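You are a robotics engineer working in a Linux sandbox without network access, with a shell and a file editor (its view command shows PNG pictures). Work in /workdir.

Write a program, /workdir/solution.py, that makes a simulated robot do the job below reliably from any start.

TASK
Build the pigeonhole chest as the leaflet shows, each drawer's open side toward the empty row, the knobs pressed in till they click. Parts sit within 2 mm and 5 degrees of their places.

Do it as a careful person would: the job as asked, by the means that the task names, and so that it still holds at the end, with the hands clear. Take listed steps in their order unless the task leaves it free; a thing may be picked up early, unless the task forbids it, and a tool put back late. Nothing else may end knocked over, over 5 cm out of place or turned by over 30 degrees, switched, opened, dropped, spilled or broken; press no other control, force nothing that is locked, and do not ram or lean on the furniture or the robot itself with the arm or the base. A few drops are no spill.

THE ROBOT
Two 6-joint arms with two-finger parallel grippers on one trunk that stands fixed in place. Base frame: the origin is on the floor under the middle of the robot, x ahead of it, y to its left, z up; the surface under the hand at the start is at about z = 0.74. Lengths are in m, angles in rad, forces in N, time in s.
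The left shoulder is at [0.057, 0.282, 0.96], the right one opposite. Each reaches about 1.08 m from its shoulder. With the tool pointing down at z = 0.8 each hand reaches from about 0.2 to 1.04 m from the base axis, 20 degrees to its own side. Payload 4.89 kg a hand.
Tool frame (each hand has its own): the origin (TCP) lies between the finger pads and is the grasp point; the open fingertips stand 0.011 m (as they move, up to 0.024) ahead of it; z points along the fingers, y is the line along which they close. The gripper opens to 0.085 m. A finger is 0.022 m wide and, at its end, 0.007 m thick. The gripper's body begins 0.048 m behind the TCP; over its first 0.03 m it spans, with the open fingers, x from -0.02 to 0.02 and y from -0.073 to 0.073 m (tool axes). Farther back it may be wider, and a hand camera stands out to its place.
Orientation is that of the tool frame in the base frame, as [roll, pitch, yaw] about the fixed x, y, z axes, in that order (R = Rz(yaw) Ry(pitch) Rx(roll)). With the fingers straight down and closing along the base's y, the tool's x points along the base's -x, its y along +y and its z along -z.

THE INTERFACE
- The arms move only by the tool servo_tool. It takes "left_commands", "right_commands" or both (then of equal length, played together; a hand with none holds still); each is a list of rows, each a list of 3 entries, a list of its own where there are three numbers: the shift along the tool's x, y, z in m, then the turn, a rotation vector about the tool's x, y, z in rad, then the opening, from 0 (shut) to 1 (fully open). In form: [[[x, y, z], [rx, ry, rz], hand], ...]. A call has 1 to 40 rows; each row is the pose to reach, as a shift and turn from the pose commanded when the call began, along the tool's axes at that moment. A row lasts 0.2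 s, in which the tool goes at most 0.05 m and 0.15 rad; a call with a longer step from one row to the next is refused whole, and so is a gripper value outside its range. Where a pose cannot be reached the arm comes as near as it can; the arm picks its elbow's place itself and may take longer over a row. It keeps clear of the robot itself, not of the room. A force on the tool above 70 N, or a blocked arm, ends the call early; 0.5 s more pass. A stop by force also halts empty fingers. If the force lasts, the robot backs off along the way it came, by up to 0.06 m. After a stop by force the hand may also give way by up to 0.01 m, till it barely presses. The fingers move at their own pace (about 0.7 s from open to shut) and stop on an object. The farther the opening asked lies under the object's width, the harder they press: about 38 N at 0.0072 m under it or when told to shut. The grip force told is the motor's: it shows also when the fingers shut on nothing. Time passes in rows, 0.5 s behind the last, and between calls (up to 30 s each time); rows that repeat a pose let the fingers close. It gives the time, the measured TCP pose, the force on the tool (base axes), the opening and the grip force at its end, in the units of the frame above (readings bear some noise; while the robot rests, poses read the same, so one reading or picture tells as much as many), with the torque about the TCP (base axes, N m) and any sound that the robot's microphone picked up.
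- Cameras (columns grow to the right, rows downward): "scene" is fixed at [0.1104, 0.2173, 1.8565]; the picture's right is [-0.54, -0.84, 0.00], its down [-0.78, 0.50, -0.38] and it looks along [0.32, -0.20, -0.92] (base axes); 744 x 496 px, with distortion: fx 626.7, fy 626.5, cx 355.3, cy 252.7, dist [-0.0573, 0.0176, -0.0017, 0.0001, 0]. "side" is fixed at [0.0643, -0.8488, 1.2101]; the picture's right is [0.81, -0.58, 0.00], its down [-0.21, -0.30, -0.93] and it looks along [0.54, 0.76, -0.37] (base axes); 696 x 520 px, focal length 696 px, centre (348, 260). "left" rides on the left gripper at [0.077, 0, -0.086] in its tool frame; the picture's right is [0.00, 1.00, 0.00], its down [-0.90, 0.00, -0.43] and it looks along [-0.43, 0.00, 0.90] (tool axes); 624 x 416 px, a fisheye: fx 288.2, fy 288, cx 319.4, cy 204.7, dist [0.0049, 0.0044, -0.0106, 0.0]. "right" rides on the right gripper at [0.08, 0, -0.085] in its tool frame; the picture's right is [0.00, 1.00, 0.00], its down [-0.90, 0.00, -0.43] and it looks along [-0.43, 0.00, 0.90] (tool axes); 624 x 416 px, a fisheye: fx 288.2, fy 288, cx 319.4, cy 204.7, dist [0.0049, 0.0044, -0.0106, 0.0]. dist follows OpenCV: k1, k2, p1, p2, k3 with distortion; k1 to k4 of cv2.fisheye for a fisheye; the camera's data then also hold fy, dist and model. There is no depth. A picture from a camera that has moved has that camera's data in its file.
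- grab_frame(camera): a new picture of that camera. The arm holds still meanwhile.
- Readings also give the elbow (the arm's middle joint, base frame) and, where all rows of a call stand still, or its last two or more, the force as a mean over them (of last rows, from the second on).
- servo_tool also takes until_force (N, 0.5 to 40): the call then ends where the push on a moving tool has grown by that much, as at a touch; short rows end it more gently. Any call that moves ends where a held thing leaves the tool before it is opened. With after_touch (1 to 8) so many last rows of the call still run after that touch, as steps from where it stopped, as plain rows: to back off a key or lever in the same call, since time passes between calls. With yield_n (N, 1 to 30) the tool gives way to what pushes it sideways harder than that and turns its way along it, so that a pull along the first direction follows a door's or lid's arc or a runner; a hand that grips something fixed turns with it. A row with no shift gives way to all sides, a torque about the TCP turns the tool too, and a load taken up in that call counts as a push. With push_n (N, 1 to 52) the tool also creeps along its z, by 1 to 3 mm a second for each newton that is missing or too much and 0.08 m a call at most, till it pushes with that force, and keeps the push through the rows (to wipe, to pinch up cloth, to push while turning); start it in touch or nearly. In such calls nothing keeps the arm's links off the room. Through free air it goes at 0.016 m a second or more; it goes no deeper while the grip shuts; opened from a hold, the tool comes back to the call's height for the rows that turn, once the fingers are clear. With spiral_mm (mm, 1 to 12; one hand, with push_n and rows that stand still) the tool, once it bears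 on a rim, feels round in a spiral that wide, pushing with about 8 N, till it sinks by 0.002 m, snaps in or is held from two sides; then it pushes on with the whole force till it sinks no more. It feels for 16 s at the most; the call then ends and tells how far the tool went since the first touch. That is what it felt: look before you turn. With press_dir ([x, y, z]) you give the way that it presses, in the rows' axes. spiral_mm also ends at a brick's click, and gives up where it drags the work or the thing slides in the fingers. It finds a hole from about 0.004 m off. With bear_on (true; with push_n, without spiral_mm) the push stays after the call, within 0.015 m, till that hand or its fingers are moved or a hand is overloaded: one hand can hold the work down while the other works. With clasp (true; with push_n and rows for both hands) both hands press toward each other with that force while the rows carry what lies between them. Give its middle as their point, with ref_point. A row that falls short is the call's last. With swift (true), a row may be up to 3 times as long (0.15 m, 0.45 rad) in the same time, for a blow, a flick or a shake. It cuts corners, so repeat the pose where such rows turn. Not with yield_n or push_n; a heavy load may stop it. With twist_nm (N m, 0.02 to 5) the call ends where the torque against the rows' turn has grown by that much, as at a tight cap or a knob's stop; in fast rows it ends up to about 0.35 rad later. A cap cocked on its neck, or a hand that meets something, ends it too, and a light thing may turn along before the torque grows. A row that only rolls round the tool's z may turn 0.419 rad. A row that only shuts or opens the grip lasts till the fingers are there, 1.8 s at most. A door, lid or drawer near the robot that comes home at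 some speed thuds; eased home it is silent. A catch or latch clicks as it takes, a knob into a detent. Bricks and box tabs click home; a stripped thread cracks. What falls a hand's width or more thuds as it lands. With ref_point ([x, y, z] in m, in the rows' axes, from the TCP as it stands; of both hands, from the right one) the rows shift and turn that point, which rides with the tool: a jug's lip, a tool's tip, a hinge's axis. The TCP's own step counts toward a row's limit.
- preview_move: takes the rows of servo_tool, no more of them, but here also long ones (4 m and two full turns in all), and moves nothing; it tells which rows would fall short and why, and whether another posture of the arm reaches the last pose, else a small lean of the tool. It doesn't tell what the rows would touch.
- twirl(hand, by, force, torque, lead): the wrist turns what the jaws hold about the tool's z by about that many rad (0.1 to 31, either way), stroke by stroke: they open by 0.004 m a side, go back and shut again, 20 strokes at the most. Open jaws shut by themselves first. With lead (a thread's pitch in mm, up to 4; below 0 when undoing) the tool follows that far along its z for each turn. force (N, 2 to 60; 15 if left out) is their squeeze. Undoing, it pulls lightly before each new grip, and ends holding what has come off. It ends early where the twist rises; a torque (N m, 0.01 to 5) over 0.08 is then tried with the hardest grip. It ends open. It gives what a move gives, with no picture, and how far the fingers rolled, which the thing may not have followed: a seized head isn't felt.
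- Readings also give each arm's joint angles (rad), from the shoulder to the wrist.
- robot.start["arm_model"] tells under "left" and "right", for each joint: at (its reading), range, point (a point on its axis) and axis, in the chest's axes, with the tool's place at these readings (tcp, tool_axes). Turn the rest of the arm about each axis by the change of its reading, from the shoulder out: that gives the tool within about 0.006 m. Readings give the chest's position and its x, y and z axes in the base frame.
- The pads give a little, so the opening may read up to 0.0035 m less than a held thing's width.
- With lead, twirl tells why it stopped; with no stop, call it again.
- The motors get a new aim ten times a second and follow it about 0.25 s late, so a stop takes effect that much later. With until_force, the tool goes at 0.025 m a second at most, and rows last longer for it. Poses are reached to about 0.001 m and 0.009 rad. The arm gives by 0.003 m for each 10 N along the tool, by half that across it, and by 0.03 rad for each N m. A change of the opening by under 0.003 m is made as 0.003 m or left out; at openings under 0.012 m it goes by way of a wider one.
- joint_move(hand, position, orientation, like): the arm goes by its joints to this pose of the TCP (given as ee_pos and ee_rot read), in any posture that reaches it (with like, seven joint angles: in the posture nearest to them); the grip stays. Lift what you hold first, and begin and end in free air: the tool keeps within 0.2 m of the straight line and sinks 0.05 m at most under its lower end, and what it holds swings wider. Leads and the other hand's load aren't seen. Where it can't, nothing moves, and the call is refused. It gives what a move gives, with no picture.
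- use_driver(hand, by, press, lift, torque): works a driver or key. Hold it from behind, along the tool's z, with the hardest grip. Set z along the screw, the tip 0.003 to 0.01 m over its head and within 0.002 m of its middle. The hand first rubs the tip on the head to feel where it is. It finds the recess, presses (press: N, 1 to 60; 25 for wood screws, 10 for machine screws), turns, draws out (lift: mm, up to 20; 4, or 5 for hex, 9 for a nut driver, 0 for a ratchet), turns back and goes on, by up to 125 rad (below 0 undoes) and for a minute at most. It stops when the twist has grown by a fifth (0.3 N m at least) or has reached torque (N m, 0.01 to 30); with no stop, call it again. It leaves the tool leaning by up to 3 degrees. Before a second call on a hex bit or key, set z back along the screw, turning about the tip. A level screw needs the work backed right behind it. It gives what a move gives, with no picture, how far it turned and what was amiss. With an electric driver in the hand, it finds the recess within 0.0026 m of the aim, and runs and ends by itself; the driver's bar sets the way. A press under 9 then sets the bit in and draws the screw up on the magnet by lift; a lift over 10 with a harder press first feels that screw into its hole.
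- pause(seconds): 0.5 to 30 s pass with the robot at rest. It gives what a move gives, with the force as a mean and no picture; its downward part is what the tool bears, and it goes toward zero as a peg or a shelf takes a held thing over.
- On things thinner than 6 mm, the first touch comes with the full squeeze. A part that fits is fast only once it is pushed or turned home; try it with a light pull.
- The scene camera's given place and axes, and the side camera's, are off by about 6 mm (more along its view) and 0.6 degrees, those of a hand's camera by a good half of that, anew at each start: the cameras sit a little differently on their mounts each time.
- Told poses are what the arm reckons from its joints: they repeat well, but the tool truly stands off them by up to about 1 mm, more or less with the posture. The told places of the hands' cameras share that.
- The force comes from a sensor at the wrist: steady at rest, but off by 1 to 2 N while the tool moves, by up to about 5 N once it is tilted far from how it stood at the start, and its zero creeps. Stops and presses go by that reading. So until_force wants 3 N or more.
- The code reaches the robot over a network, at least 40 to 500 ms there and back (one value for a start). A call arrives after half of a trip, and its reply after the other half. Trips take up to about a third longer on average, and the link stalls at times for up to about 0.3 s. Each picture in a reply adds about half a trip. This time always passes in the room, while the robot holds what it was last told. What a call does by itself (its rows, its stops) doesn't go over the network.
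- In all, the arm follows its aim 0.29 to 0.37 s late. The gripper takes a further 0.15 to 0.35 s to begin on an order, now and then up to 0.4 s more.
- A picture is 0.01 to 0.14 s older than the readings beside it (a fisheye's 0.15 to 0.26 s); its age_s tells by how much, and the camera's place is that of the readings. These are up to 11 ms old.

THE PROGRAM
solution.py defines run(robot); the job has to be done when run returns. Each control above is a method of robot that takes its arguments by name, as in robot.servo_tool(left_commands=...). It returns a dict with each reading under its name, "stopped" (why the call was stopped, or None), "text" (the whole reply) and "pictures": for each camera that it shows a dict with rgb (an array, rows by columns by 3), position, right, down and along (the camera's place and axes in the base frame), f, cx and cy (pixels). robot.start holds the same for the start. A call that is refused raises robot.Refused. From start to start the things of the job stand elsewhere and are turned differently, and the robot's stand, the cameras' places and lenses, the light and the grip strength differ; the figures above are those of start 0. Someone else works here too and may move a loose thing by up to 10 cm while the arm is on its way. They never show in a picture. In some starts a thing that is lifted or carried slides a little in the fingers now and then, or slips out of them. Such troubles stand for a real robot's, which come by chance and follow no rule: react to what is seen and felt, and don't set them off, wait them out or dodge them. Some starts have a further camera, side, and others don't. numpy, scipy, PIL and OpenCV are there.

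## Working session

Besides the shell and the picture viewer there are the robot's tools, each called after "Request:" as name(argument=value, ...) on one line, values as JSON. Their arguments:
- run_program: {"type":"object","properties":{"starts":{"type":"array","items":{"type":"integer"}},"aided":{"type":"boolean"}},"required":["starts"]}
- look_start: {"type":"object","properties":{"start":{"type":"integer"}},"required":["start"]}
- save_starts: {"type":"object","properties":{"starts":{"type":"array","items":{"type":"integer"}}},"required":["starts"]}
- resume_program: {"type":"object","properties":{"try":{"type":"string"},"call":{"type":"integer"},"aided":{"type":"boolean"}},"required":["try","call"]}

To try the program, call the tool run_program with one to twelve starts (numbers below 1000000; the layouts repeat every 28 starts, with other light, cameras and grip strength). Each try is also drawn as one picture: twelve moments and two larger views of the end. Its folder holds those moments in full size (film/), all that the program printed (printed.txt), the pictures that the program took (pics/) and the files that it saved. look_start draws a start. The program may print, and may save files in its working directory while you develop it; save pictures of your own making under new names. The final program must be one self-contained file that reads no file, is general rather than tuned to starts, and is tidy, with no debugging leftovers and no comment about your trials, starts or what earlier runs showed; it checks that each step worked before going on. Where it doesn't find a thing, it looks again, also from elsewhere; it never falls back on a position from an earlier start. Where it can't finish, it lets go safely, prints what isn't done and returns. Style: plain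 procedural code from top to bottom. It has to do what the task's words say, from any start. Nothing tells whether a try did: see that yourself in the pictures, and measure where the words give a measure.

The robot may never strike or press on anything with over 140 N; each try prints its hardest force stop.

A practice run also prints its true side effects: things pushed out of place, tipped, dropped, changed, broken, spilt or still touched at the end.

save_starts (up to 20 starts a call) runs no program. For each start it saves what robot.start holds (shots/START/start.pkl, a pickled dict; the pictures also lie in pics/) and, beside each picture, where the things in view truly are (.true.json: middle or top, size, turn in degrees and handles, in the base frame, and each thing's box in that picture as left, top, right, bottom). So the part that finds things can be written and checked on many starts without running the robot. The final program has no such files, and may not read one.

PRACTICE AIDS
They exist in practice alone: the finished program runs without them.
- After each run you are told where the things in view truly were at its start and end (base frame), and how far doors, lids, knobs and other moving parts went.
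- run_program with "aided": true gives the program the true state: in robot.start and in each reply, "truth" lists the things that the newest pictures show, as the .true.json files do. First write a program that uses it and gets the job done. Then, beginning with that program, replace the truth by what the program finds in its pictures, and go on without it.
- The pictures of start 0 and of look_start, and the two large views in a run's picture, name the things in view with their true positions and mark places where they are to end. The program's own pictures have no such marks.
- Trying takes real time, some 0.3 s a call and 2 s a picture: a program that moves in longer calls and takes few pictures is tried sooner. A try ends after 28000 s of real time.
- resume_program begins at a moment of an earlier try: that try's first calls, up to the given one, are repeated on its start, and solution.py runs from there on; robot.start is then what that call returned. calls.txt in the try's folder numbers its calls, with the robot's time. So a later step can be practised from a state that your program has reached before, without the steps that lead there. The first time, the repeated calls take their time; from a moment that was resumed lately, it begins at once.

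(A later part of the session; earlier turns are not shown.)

```bash
cd /workdir; for s in 57 60 69 77; do echo "== $s"; grep "MISHAP\|HALT\|SHORT\|SOUND\|GiveUp\|Error\|stock\|relocate\|drag \|blocked" runs/015_start$s/log.txt | cut -c1-140 | awk '{k=$0; sub(/^ *[0-9]+ v[0-9]+ /,"",k); if(c[k]++<1) print}' | head -24; done
```

```text
== 57
  71 v15 stock drawer 6 1.00(631,-484) 1.00(579,-374) 0.99(697,-389) 0.96(745,-234) 0.84(745,-505) 0.80(587,-239) 0.42(714,285) 0.38(752,-17
  71 v15 stock strip 2 0.92(457,84) 0.82(501,-281) 0.42(666,-153) 0.41(973,-253)
  71 v15 stock knob 6 0.69(514,-133) 0.57(560,350) 0.52(521,-44) 0.48(623,183) 0.47(533,94) 0.45(658,142) 0.39(723,-216) 0.37(659,306)
 690 v91 HALT  stopped in row 9 (right hand): the held thing left the tool; the commanded pose is now the measured one
 690 v91 SOUND ['heard: thud']
 693 v91 MISHAP the part slipped out of the fingers
 705 v94 stock drawer 3 0.86(697,-389) 0.84(745,-505) 0.46(693,-219) 0.36(597,-159)
 705 v94 stock strip 0 0.36(440,-150)
 705 v94 stock knob 6 0.58(514,-132) 0.57(560,350) 0.48(623,183) 0.47(533,94) 0.46(522,-43) 0.45(658,142) 0.44(698,-259)
 722 v96 MISHAP the part is not where it was
 737 v99 stock drawer 3 0.84(745,-505) 0.69(697,-388) 0.65(700,-214)
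 737 v99 stock strip 0 0.32(444,-29)
 737 v99 stock knob 6 0.57(560,350) 0.48(623,183) 0.47(533,94) 0.46(522,-43) 0.45(658,142) 0.43(514,-132) 0.32(847,-252)
 748 v100 MISHAP the drawer is not as it was seen before
 760 v103 stock drawer 3 0.87(697,-389) 0.84(745,-505) 0.53(695,-212) 0.39(706,-340) 0.31(485,-112)
 760 v103 stock strip 0
 760 v103 stock knob 6 0.57(560,350) 0.48(623,183) 0.47(533,94) 0.46(522,-43) 0.45(658,142) 0.43(514,-132)
 781 v107 stock drawer 3 0.84(745,-505) 0.77(697,-389) 0.66(699,-210)
 781 v107 stock knob 6 0.58(514,-132) 0.57(560,350) 0.48(623,183) 0.47(533,94) 0.46(522,-43) 0.45(658,142)
 933 v127 stock drawer 1 0.64(701,-213)
 933 v127 stock strip 0 0.30(444,-65)
 933 v127 stock knob 6 0.57(560,350) 0.48(623,183) 0.47(533,94) 0.46(522,-43) 0.45(658,142) 0.41(514,-132)
 952 v131 stock drawer 1 0.67(701,-213) 0.33(484,-179)
 952 v131 stock knob 6 0.57(560,350) 0.48(623,183) 0.47(533,94) 0.46(522,-43) 0.45(658,142) 0.42(514,-133)
== 60
  75 v15 stock drawer 6 0.96(671,-193) 0.91(722,-346) 0.77(435,-229) 0.73(556,-309) 0.70(590,-410) 0.68(438,-402) 0.32(696,-139) 0.32(531,-1
  75 v15 stock strip 2 0.95(475,-501) 0.81(444,-24) 0.34(341,-277)
  75 v15 stock knob 6 0.89(356,273) 0.73(608,366) 0.69(518,179) 0.62(411,310) 0.61(432,384) 0.56(641,147) 0.54(524,117) 0.52(458,74)
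 433 v52 MISHAP there is no room for the fingers
 451 v55 stock drawer 6 0.96(671,-193) 0.91(722,-346) 0.88(434,-228) 0.73(556,-309) 0.70(590,-410) 0.68(438,-402)
 451 v55 stock strip 1 0.91(445,-26)
 451 v55 stock knob 6 0.89(356,273) 0.73(608,366) 0.72(519,176) 0.62(411,310) 0.61(432,384) 0.56(641,147) 0.44(524,117) 0.36(456,74)
 469 v58 stock drawer 6 0.96(671,-193) 0.91(722,-346) 0.75(434,-229) 0.73(556,-309) 0.70(590,-410) 0.68(438,-402) 0.33(349,-44)
 469 v58 stock strip 1 0.93(444,-26)
 469 v58 stock knob 6 0.89(356,273) 0.73(608,366) 0.62(411,310) 0.61(432,384) 0.56(641,147) 0.51(524,119) 0.42(540,165) 0.41(686,165)
 492 v61 stock drawer 6 0.96(671,-193) 0.91(722,-346) 0.88(433,-228) 0.73(556,-309) 0.70(590,-410) 0.68(438,-402)
 492 v61 stock strip 1 0.86(444,-25)
 492 v61 stock knob 6 0.89(356,273) 0.73(608,366) 0.62(411,310) 0.61(432,384) 0.56(641,147) 0.53(512,167) 0.38(456,73) 0.36(587,167)
 509 v64 stock drawer 6 0.96(671,-193) 0.91(722,-346) 0.87(433,-228) 0.73(556,-309) 0.70(590,-410) 0.68(438,-402)
 509 v64 stock strip 1 0.83(444,-26)
 509 v64 stock knob 6 0.89(356,273) 0.73(608,366) 0.64(525,119) 0.62(411,310) 0.61(432,384) 0.56(641,147) 0.53(512,167) 0.40(456,72)
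 528 v67 stock drawer 6 0.96(671,-193) 0.91(722,-346) 0.88(433,-229) 0.73(556,-309) 0.70(590,-410) 0.68(438,-402)
 528 v67 stock strip 1 0.92(444,-26) 0.31(338,-83)
 528 v67 stock knob 6 0.89(356,273) 0.73(608,366) 0.62(411,310) 0.61(432,384) 0.56(641,147) 0.55(522,118) 0.37(541,166) 0.34(456,75)
 546 v70 stock drawer 6 0.96(671,-193) 0.91(722,-346) 0.81(433,-228) 0.73(556,-309) 0.70(590,-410) 0.68(438,-402)
 546 v70 stock strip 1 0.94(445,-26)
 546 v70 stock knob 6 0.89(356,273) 0.73(608,366) 0.62(411,310) 0.61(432,384) 0.56(641,147) 0.43(524,119) 0.43(512,167) 0.39(541,205)
 563 v73 stock drawer 6 0.96(671,-193) 0.91(722,-346) 0.78(434,-229) 0.73(556,-309) 0.70(590,-410) 0.68(438,-402) 0.30(354,-44)
 563 v73 stock strip 1 0.93(444,-25)
== 69
  77 v15 stock drawer 6 0.99(882,-362) 0.97(722,-447) 0.95(505,-79) 0.89(732,-221) 0.81(627,-393) 0.74(606,-295) 0.53(758,256) 0.43(755,213)
  77 v15 stock strip 2 0.96(686,93) 0.85(544,-296) 0.52(716,-163) 0.43(948,-256)
  77 v15 stock knob 6 0.79(589,330) 0.78(614,206) 0.73(506,74) 0.58(503,165) 0.54(785,103) 0.40(656,307) 0.36(744,148) 0.34(666,152)
  77 v15 MISHAP no such part is in sight
 146 v22 stock drawer 6 0.98(732,-222) 0.97(506,-79) 0.96(882,-362) 0.95(722,-446) 0.78(606,-295) 0.77(627,-393) 0.45(755,279) 0.41(753,216)
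 146 v22 stock strip 2 0.90(546,-296) 0.70(687,94) 0.42(948,-256) 0.34(440,188)
 146 v22 stock knob 6 0.84(615,212) 0.74(589,330) 0.62(504,166) 0.59(505,74) 0.58(785,104) 0.47(744,154) 0.43(656,307) 0.37(657,135)
 201 v29 stock drawer 6 1.00(722,-447) 0.95(505,-79) 0.93(732,-223) 0.82(882,-362) 0.81(605,-296) 0.73(627,-393) 0.39(678,286) 0.37(755,279)
 201 v29 stock strip 2 0.87(543,-297) 0.78(687,94) 0.44(947,-256) 0.44(810,192)
 201 v29 stock knob 6 0.88(615,212) 0.86(588,330) 0.69(834,213) 0.68(505,74) 0.58(785,104) 0.47(503,164) 0.47(744,154) 0.42(656,135)
 254 v36 stock drawer 6 1.00(722,-446) 0.98(505,-79) 0.93(627,-393) 0.92(733,-222) 0.90(882,-361) 0.81(607,-293) 0.42(753,282) 0.35(678,287)
 254 v36 stock strip 2 0.76(687,94) 0.71(545,-295) 0.44(713,54) 0.43(768,259)
 254 v36 stock knob 6 0.89(615,213) 0.84(588,330) 0.81(505,74) 0.71(504,166) 0.61(833,214) 0.53(786,107) 0.46(754,96) 0.45(660,307)
 305 v43 stock drawer 6 1.00(506,-79) 0.97(723,-447) 0.95(882,-362) 0.95(732,-222) 0.82(627,-393) 0.57(607,-294) 0.36(605,-176) 0.36(603,115
 305 v43 stock strip 2 0.86(543,-297) 0.77(687,94) 0.45(947,-256) 0.41(767,256)
 305 v43 stock knob 6 0.80(589,330) 0.75(833,212) 0.67(614,207) 0.58(505,74) 0.57(504,165) 0.49(1019,-256) 0.41(659,135) 0.37(695,306)
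 358 v50 stock drawer 6 1.00(722,-446) 0.96(882,-362) 0.96(505,-79) 0.90(733,-222) 0.85(627,-393) 0.79(607,-293) 0.43(678,286) 0.36(755,279)
 358 v50 stock strip 2 0.86(544,-296) 0.75(687,94) 0.42(983,-256) 0.40(767,254)
 358 v50 stock knob 6 0.74(614,213) 0.69(506,74) 0.62(503,165) 0.57(663,148) 0.49(1019,-256) 0.31(745,297) 0.31(683,303) 0.31(585,-152)
 412 v57 stock drawer 6 0.95(732,-222) 0.95(722,-447) 0.93(882,-362) 0.91(506,-79) 0.82(606,-295) 0.78(627,-394) 0.50(758,256) 0.40(679,157)
 412 v57 stock strip 2 0.92(544,-296) 0.77(687,93) 0.45(947,-256) 0.35(440,227)
 412 v57 stock knob 6 0.87(589,330) 0.83(615,212) 0.67(507,73) 0.60(785,103) 0.49(1019,-256) 0.48(504,165) 0.43(656,307) 0.42(666,149)
 466 v64 stock drawer 6 0.97(722,-447) 0.95(732,-223) 0.95(882,-362) 0.93(505,-80) 0.80(627,-393) 0.73(605,-296) 0.40(678,286) 0.36(755,279)
 466 v64 stock strip 2 0.86(543,-297) 0.78(687,94) 0.44(947,-256) 0.41(811,191)
== 77
  81 v15 stock drawer 6 0.95(868,-268) 0.94(954,-439) 0.86(780,-158) 0.85(724,-257) 0.82(597,-204) 0.82(792,-505)
  81 v15 stock strip 2 0.99(563,-36) 0.96(628,-363)
  81 v15 stock knob 6 0.81(594,425) 0.73(601,157) 0.73(532,109) 0.71(866,263) 0.68(704,427) 0.56(683,196) 0.43(709,191) 0.41(751,355)
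 554 v65 MISHAP the part is not where it was
 576 v68 stock drawer 6 0.95(868,-268) 0.94(954,-439) 0.92(568,-127) 0.92(780,-158) 0.92(724,-257) 0.82(792,-505)
 576 v68 stock strip 0
 576 v68 stock knob 6 0.81(594,425) 0.73(601,157) 0.73(532,109) 0.71(866,263) 0.68(704,427) 0.56(683,196)
1121 v126 SOUND ['heard: snap']
1311 v144 stock drawer 0 0.41(654,105)
1311 v144 stock knob 3 0.73(595,151) 0.71(866,263) 0.49(681,195) 0.32(649,119)
1393 v151 relocate left [0.01 -0.00 0.02 2.22 2.22 -0.00] [0.87 0.45 0.75 0.00 0.00 -1.05]
1439 v153 stock knob 2 0.58(868,449) 0.49(681,195)
1511 v160 MISHAP there is no room for the fingers
1530 v163 stock drawer 0 0.36(857,187)
1530 v163 stock knob 1 0.69(682,196)
1550 v166 stock drawer 0
1550 v166 stock strip 0 0.36(493,118)
1550 v166 stock knob 1 0.70(682,196)
1574 v169 stock knob 1 0.75(682,195)
1594 v172 stock knob 1 0.77(682,195)
1615 v175 stock knob 1 0.68(682,196)
1635 v178 stock drawer 0 0.36(861,190)
1635 v178 stock knob 1 0.69(682,196) 0.39(658,33)
1657 v181 stock strip 0 0.36(492,119)
```

```bash
cd /workdir && wc -l src/*.py dbg.py lib.py && cat src/a_head.py src/b_move.py src/c_shapes.py
```

```text
   84 src/a_head.py
  128 src/b_move.py
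  133 src/c_shapes.py
  323 src/d_see.py
  301 src/e_scene.py
  206 src/f_work.py
  273 src/g_fit.py
   37 dbg.py
   39 lib.py
 1524 total
"""Builds the pigeonhole chest: shelves, uprights, edge strips, drawers, knobs."""
from functools import lru_cache

import cv2
import numpy as np
from scipy.ndimage import gaussian_filter1d
from scipy.optimize import least_squares
from scipy.spatial import ConvexHull
from scipy.spatial.transform import Rotation

TABLE = 0.74
UP = np.array([0.0, 0.0, 1.0])
HANDS = ("left", "right")
SHOULDER = {"left": np.array([0.06, 0.42, 0.96]), "right": np.array([0.06, -0.42, 0.96])}
FULL_OPENING = 0.085

state = {}


class GiveUp(Exception):
    """The job cannot go on."""


class Mishap(Exception):
    """A step went wrong, and can be tried again after a new look."""


# ---------------------------------------------------------------- poses (4 x 4 matrices)

def turn(vector):
    return Rotation.from_rotvec(vector).as_matrix()


def pose(place=(0, 0, 0), vector=(0, 0, 0)):
    T = np.eye(4)
    T[:3, :3], T[:3, 3] = turn(vector), place
    return T


def flat(x, y, z, yaw=0.0):
    return pose((x, y, z), (0, 0, yaw))


def inv(T):
    return np.linalg.inv(T)


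def carry(T, points):
    return np.asarray(points, float) @ T[:3, :3].T + T[:3, 3]


def twist(T):
    """The six numbers that pose() makes T of."""
    return np.r_[T[:3, 3], Rotation.from_matrix(T[:3, :3]).as_rotvec()]


def yaw_of(T):
    return np.arctan2(T[1, 0], T[0, 0])


def wrap(angle):
    return (angle + np.pi) % (2 * np.pi) - np.pi


def gap(A, B):
    """The level distance between two poses."""
    return np.linalg.norm(A[:2, 3] - B[:2, 3])


def level_frame(T):
    return flat(*T[:3, 3], yaw_of(T))


def raised(T, dz):
    return pose((0, 0, dz)) @ T


def tool(place, yaw, lean=0.0):
    """A hand pointing down, its camera looking toward yaw; a lean above 0 swings the fingers that way."""
    return pose(place, (0, 0, yaw)) @ pose(vector=(0, np.pi - lean, 0))


def tool_yaw(T):
    return np.arctan2(-T[0, 1], T[1, 1])


# ---------------------------------------------------------------- moving

def take_readings(reply):
    state["read"] = reply
    state["heard"] += reply["text"].partition("heard:")[2].partition("\n")[0]
    return reply


def reading(hand, name):
    return np.array(state["read"][hand + "_" + name], float)


def measured(hand):
    T = pose(reading(hand, "ee_pos"))
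    T[:3, :3] = Rotation.from_euler("xyz", reading(hand, "ee_rot")).as_matrix()
    return T


def heading(hand, place):
    """The direction of the arm's plane when the wrist stands over a place."""
    dx, dy = place[:2] - SHOULDER[hand][:2]
    side = np.arcsin(min(0.133 / np.hypot(dx, dy), 1.0))
    return np.arctan2(dy, dx) + (side if hand == "left" else -side)


def wrist_of(T):
    return T[:3, 3] - 0.242 * T[:3, 2]


def wrist_turn(hand, T):
    """About how far the last joint stands from the middle of its range."""
    return wrap(tool_yaw(T) - heading(hand, wrist_of(T)))


def first_wrist_joint(hand, T):
    a = heading(hand, wrist_of(T))
    across = np.array([-np.sin(a), np.cos(a), 0.0])
    axis = np.cross(T[:3, 2], across)
    return wrist_of(T) - 0.1 * axis / np.linalg.norm(axis) + across * (0.133 if hand == "left" else -0.133)


def slack(hand, T):
    """How much reach the arm has left at a pose, in m."""
    return 0.817 - np.linalg.norm(first_wrist_joint(hand, T) - SHOULDER[hand])


def reachable(hand, T):
    return slack(hand, T) > 0.012 and abs(wrist_turn(hand, T)) < 2.85


def within_reach(hand, T):
    """The pose, drawn toward the shoulder as far as it has to be."""
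    inward = np.r_[SHOULDER[hand][:2] - T[:2, 3], 0.0]
    for _ in range(60):
        if slack(hand, T) > 0.02:
            break
        T = pose(0.01 * inward / np.linalg.norm(inward)) @ T
    return T


def leaned_to_reach(hand, T):
    """The pose, leaned outward about the grasp point as far as it has to be."""
    a = heading(hand, T[:3, 3])
    for _ in range(30):
        if slack(hand, T) > 0.011:
            break
        T = T.copy()
        T[:3, :3] = turn(0.02 * np.array([np.sin(a), -np.cos(a), 0.0])) @ T[:3, :3]
    return T


def line(hand, A, B, step=0.04):
    """Poses from A to B, turning the way round that the last joint allows."""
    yaws = [heading(hand, wrist_of(T)) + wrist_turn(hand, T) for T in (A, B)]
    if gap(A, B) < 0.02 and abs(wrap(yaws[1] - yaws[0])) < 0.3:
        yaws[1] = yaws[0] + wrap(yaws[1] - yaws[0])
    rest = [turn((0, 0, -yaw)) @ T[:3, :3] for yaw, T in zip(yaws, (A, B))]
    swing = Rotation.from_matrix(rest[0].T @ rest[1]).as_rotvec()
    angle = np.hypot(yaws[1] - yaws[0], np.linalg.norm(swing))
    count = int(max(np.linalg.norm(B[:3, 3] - A[:3, 3]) / step, angle / min(0.11, 10 * step))) + 1
    poses = []
    for t in np.arange(1, count + 1) / count:
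        T = pose(A[:3, 3] + t * (B[:3, 3] - A[:3, 3]), (0, 0, yaws[0] + t * (yaws[1] - yaws[0])))
        T[:3, :3] = T[:3, :3] @ rest[0] @ turn(t * swing)
        poses.append(T)
    return poses


def play(hand, poses, **options):
    """Sends poses as rows. Returns why the arm stopped early, or None."""
    for first in range(0, len(poses), 40):
        back = inv(state["aim"][hand])
        part = poses[first:first + 40]
        rows = [twist(back @ T) for T in part]
        rows = [[row[:3].tolist(), row[3:].tolist(), state["grip"][hand] / FULL_OPENING] for row in rows]
        reply = take_readings(state["robot"].servo_tool(**{hand + "_commands": rows}, **options))
        now = measured(hand)
        off = np.abs(twist(inv(now) @ part[-1]))
        free = np.linalg.norm(reading(hand, "wrist_force")) < 2.0
        drifted = free and (off[:3].max() > 0.0015 or off[3:].max() > 0.012)
        state["aim"][hand] = now if reply["stopped"] or drifted or "push_n" in options else part[-1]
        if reply["stopped"]:
            return reply["stopped"]
    return None


def move(hand, *goals, step=0.04, rest=0, **options):
    """Straight lines through the goals, then so many rows at rest."""
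    poses, last = [], state["aim"][hand]
    for goal in goals:
        goal = leaned_to_reach(hand, goal)
        poses += line(hand, last, goal, step)
        last = goal
    return play(hand, poses + [last] * rest, **options)


def set_grip(hand, width):
    """Asks for an opening, waits for the fingers and returns the opening they have."""
    state["grip"][hand] = float(np.clip(width, 0.0, FULL_OPENING))
    play(hand, [state["aim"][hand]] * 3)
    return float(reading(hand, "grip_width"))


def fingertip(width):
    """How far the fingertips stand ahead of the grasp point at an opening."""
    return np.sqrt(0.0572 ** 2 - (width / 2 - 0.0062) ** 2) - 0.0328


# ---------------------------------------------------------------- shapes (given in mm, kept in m)

def box(x, y, z):
    """Low and high corner; a single number is a half width."""
    return np.array([a if isinstance(a, tuple) else (-a, a) for a in (x, y, z)], float).T / 1000


def edge(a, b, spacing=3.0):
    """Points along an edge, each with the edge's direction."""
    a, b = np.array(a, float), np.array(b, float)
    length = np.linalg.norm(b - a)
    count = max(int(length / spacing), 1)
    t = (np.arange(count)[:, None] + 1) / (count + 1)
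    return np.hstack([(a + t * (b - a)) / 1000, np.tile((b - a) / length, (count, 1))])


def frame(x, y, z, spacing=3.0):
    corners = [(-x, -y, z), (x, -y, z), (x, y, z), (-x, y, z)]
    return [edge(corners[k - 1], corners[k], spacing) for k in range(4)]


def posts(x, y, low, high, spacing=5.0):
    return [edge((i * x, j * y, low), (i * x, j * y, high), spacing) for i in (-1, 1) for j in (-1, 1)]


def ring(x, y, z, radius, count=12):
    a = np.arange(count) * 2 * np.pi / count
    points = np.c_[x + radius * np.cos(a), y + radius * np.sin(a), z + 0 * a] / 1000
    return np.c_[points, np.sin(a), -np.cos(a), 0 * a]


def depth_in(boxes, points):
    """How deep points lie in the nearest box; below 0 outside."""
    q = np.abs(points[:, None] - boxes.mean(1)) - (boxes[:, 1] - boxes[:, 0]) / 2
    return -(np.linalg.norm(np.maximum(q, 0), axis=2) + np.minimum(q.max(2), 0)).min(1)


def case_shape():
    boxes = [box(108, 99, (0, 6)), box(108, (86, 99), (0, 76)), box((95, 108), 99, (0, 76))]
    boxes += [box(x, (81, 86), (0, 76)) for x in (27.5, (34.5, 108), (-108, -34.5))]
    boxes += [box((90, 95), y, (0, 76)) for y in (24.5, (31.5, 99), (-99, -31.5))]
    boxes += [box((x - 3, x + 3), (87, 93), (76, 85)) for x in (-75, 75)]
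    edges = frame(108, 99, 76, 4.0) + posts(108, 99, 0, 76)
    for s in (-1, 1):
        edges += [edge((a, s * 81, 76), (b, s * 81, 76), 4.0) for a, b in ((-90, -34.5), (-27.5, 27.5), (34.5, 90))]
        edges += [edge((s * 90, a, 76), (s * 90, b, 76), 4.0) for a, b in ((-81, -31.5), (-24.5, 24.5), (31.5, 81))]
    for side in (-3.5, 3.5):
        edges += posts(31 + side, 81, 30, 76, 8.0) + posts(90, 28 + side, 30, 76, 8.0)
    return boxes + [-b[::-1] * (1, 1, -1) for b in boxes], edges


def board_shape(half, slot, slot_z):
    solid_z = (0, 35) if slot_z[0] else (35, 70)
    spans = ((-half, -slot - 3.5), (3.5 - slot, slot - 3.5), (slot + 3.5, half))
    boxes = [box(half, 3, solid_z)] + [box(x, 3, (0, 70)) for x in spans]
    edges = []
    for a, b in spans if slot_z[0] else [(-half, half)]:
        edges += [e + ((a + b) / 2000, 0, 0, 0, 0, 0) for e in frame((b - a) / 2, 3, 70, 2.0)]
    for a, b in [(-half, half)] if slot_z[0] else spans:
        edges += [edge((a, y, 0), (b, y, 0), 3.0) for y in (-3, 3)]
    return boxes, edges + posts(half, 3, 0, 70) + posts(slot - 3.5, 3, *slot_z) + posts(slot + 3.5, 3, *slot_z)


def strip_shape():
    edges = frame(108, 9, 10) + frame(108, 9, 0, 6.0) + [ring(x, 0, 10, 3.6) for x in (-75, 75)]
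    return [box(108, 9, (0, 10))], edges


def drawer_shape():
    edges = frame(27.5, 24.5, 70) + frame(27.5, 24.5, 62) + posts(27.5, 24.5, 2, 70) + [ring(0, 0, 70, 4.2)]
    return [box(27.5, 24.5, (0, 70))], edges


def block_shape():
    holes = [ring(x, y, 14, 4.5) for x in (-48, 0, 48) for y in (-24, 24)]
    return [box(75, 45, (0, 14))], frame(75, 45, 14) + holes


def rack_shape():
    return [box(55, 85, (0, 25))], [edge((-55, y, 25), (55, y, 25)) for y in (-85, 85)]


def easel_shape():
    """The leaflet on its stand: the origin is the middle of its foot, and it leans back along x."""
    boxes = [box((k * 15.7, 192), 213, (0, k * 25.2 + 25.2)) for k in range(10)]
    sides = [edge((-1, y, 2), (156, y, 254), 10) for y in (-210, 210)]
    return boxes, [edge((-1, 210, 2), (-1, -210, 2), 6)] + sides


KNOB_PROFILE = np.array([(-7, 0), (-7, 7), (-4, 10), (4, 10), (9, 5), (15, 7), (15, 4), (22, 4), (22, 0)]) / 1000


def knob_shape():
    """The origin is the middle of the head; x points to the peg. The edges are its outline from above."""
    corners = [(1000 * u, -1000 * r, 0) for u, r in KNOB_PROFILE[1:-1]]
    corners += [(u, -r, 0) for u, r, _ in corners[::-1]]
    boxes = [box((-7, 4), 7, 7), box((4, 15), 4, 4), box((15, 22), 2.8, 2.8)]
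    return boxes, [edge(corners[k - 1], corners[k], 1.5) for k in range(len(corners))]


def finish(boxes, edges):
    """A shape. Its mark, by which it is searched for, are the level edges as high as the first one."""
    edges = np.vstack(edges)
    mark = edges[(np.abs(edges[:, 2] - edges[0, 2]) < 1e-6) & (edges[:, 5] == 0)]
    return {"boxes": np.array([np.sort(b, axis=0) for b in boxes]), "edges": edges, "mark": mark}


SHAPES = {
    "case": finish(*case_shape()),
    "shelf": finish(*board_shape(94, 31, (35, 70))),
    "upright": finish(*board_shape(85, 28, (0, 35))),
    "strip": finish(*strip_shape()),
    "drawer": finish(*drawer_shape()),
    "knob": finish(*knob_shape()),
    "block": finish(*block_shape()),
    "rack": finish(*rack_shape()),
    "easel": finish(*easel_shape()),
}


def gripper_boxes(width):
    """The gripper at an opening, in the tool frame."""
    g, tip = 500 * width, 1000 * fingertip(width)
    knuckle = 62 + 11 * width / FULL_OPENING
    side = [box(11, (g, g + 8), (tip - 6, tip)), box(11, (g, g + 13), (tip - 44, tip - 6)),
            box(14, (g, g + 31), (tip - 56, tip - 44)), box(20, (g / 2 + 4, g + 20), (tip - 66, tip - 46)),
            box(15, (g / 2 + 4, (g + 31 + knuckle) / 2), (tip - 72, tip - 56)),
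            box(20, (g / 4 + 4, knuckle), (-100, tip - 72))]
    body = [box(20, 38, (-100, -63)), box(38, 38, (-160, -90)),
            box((60, 97), 22, (-118, -80)), box((-58, -30), 22, (-110, -78))]
    return np.array(side + [np.sort(b * (1, -1, 1), axis=0) for b in side] + body)
```

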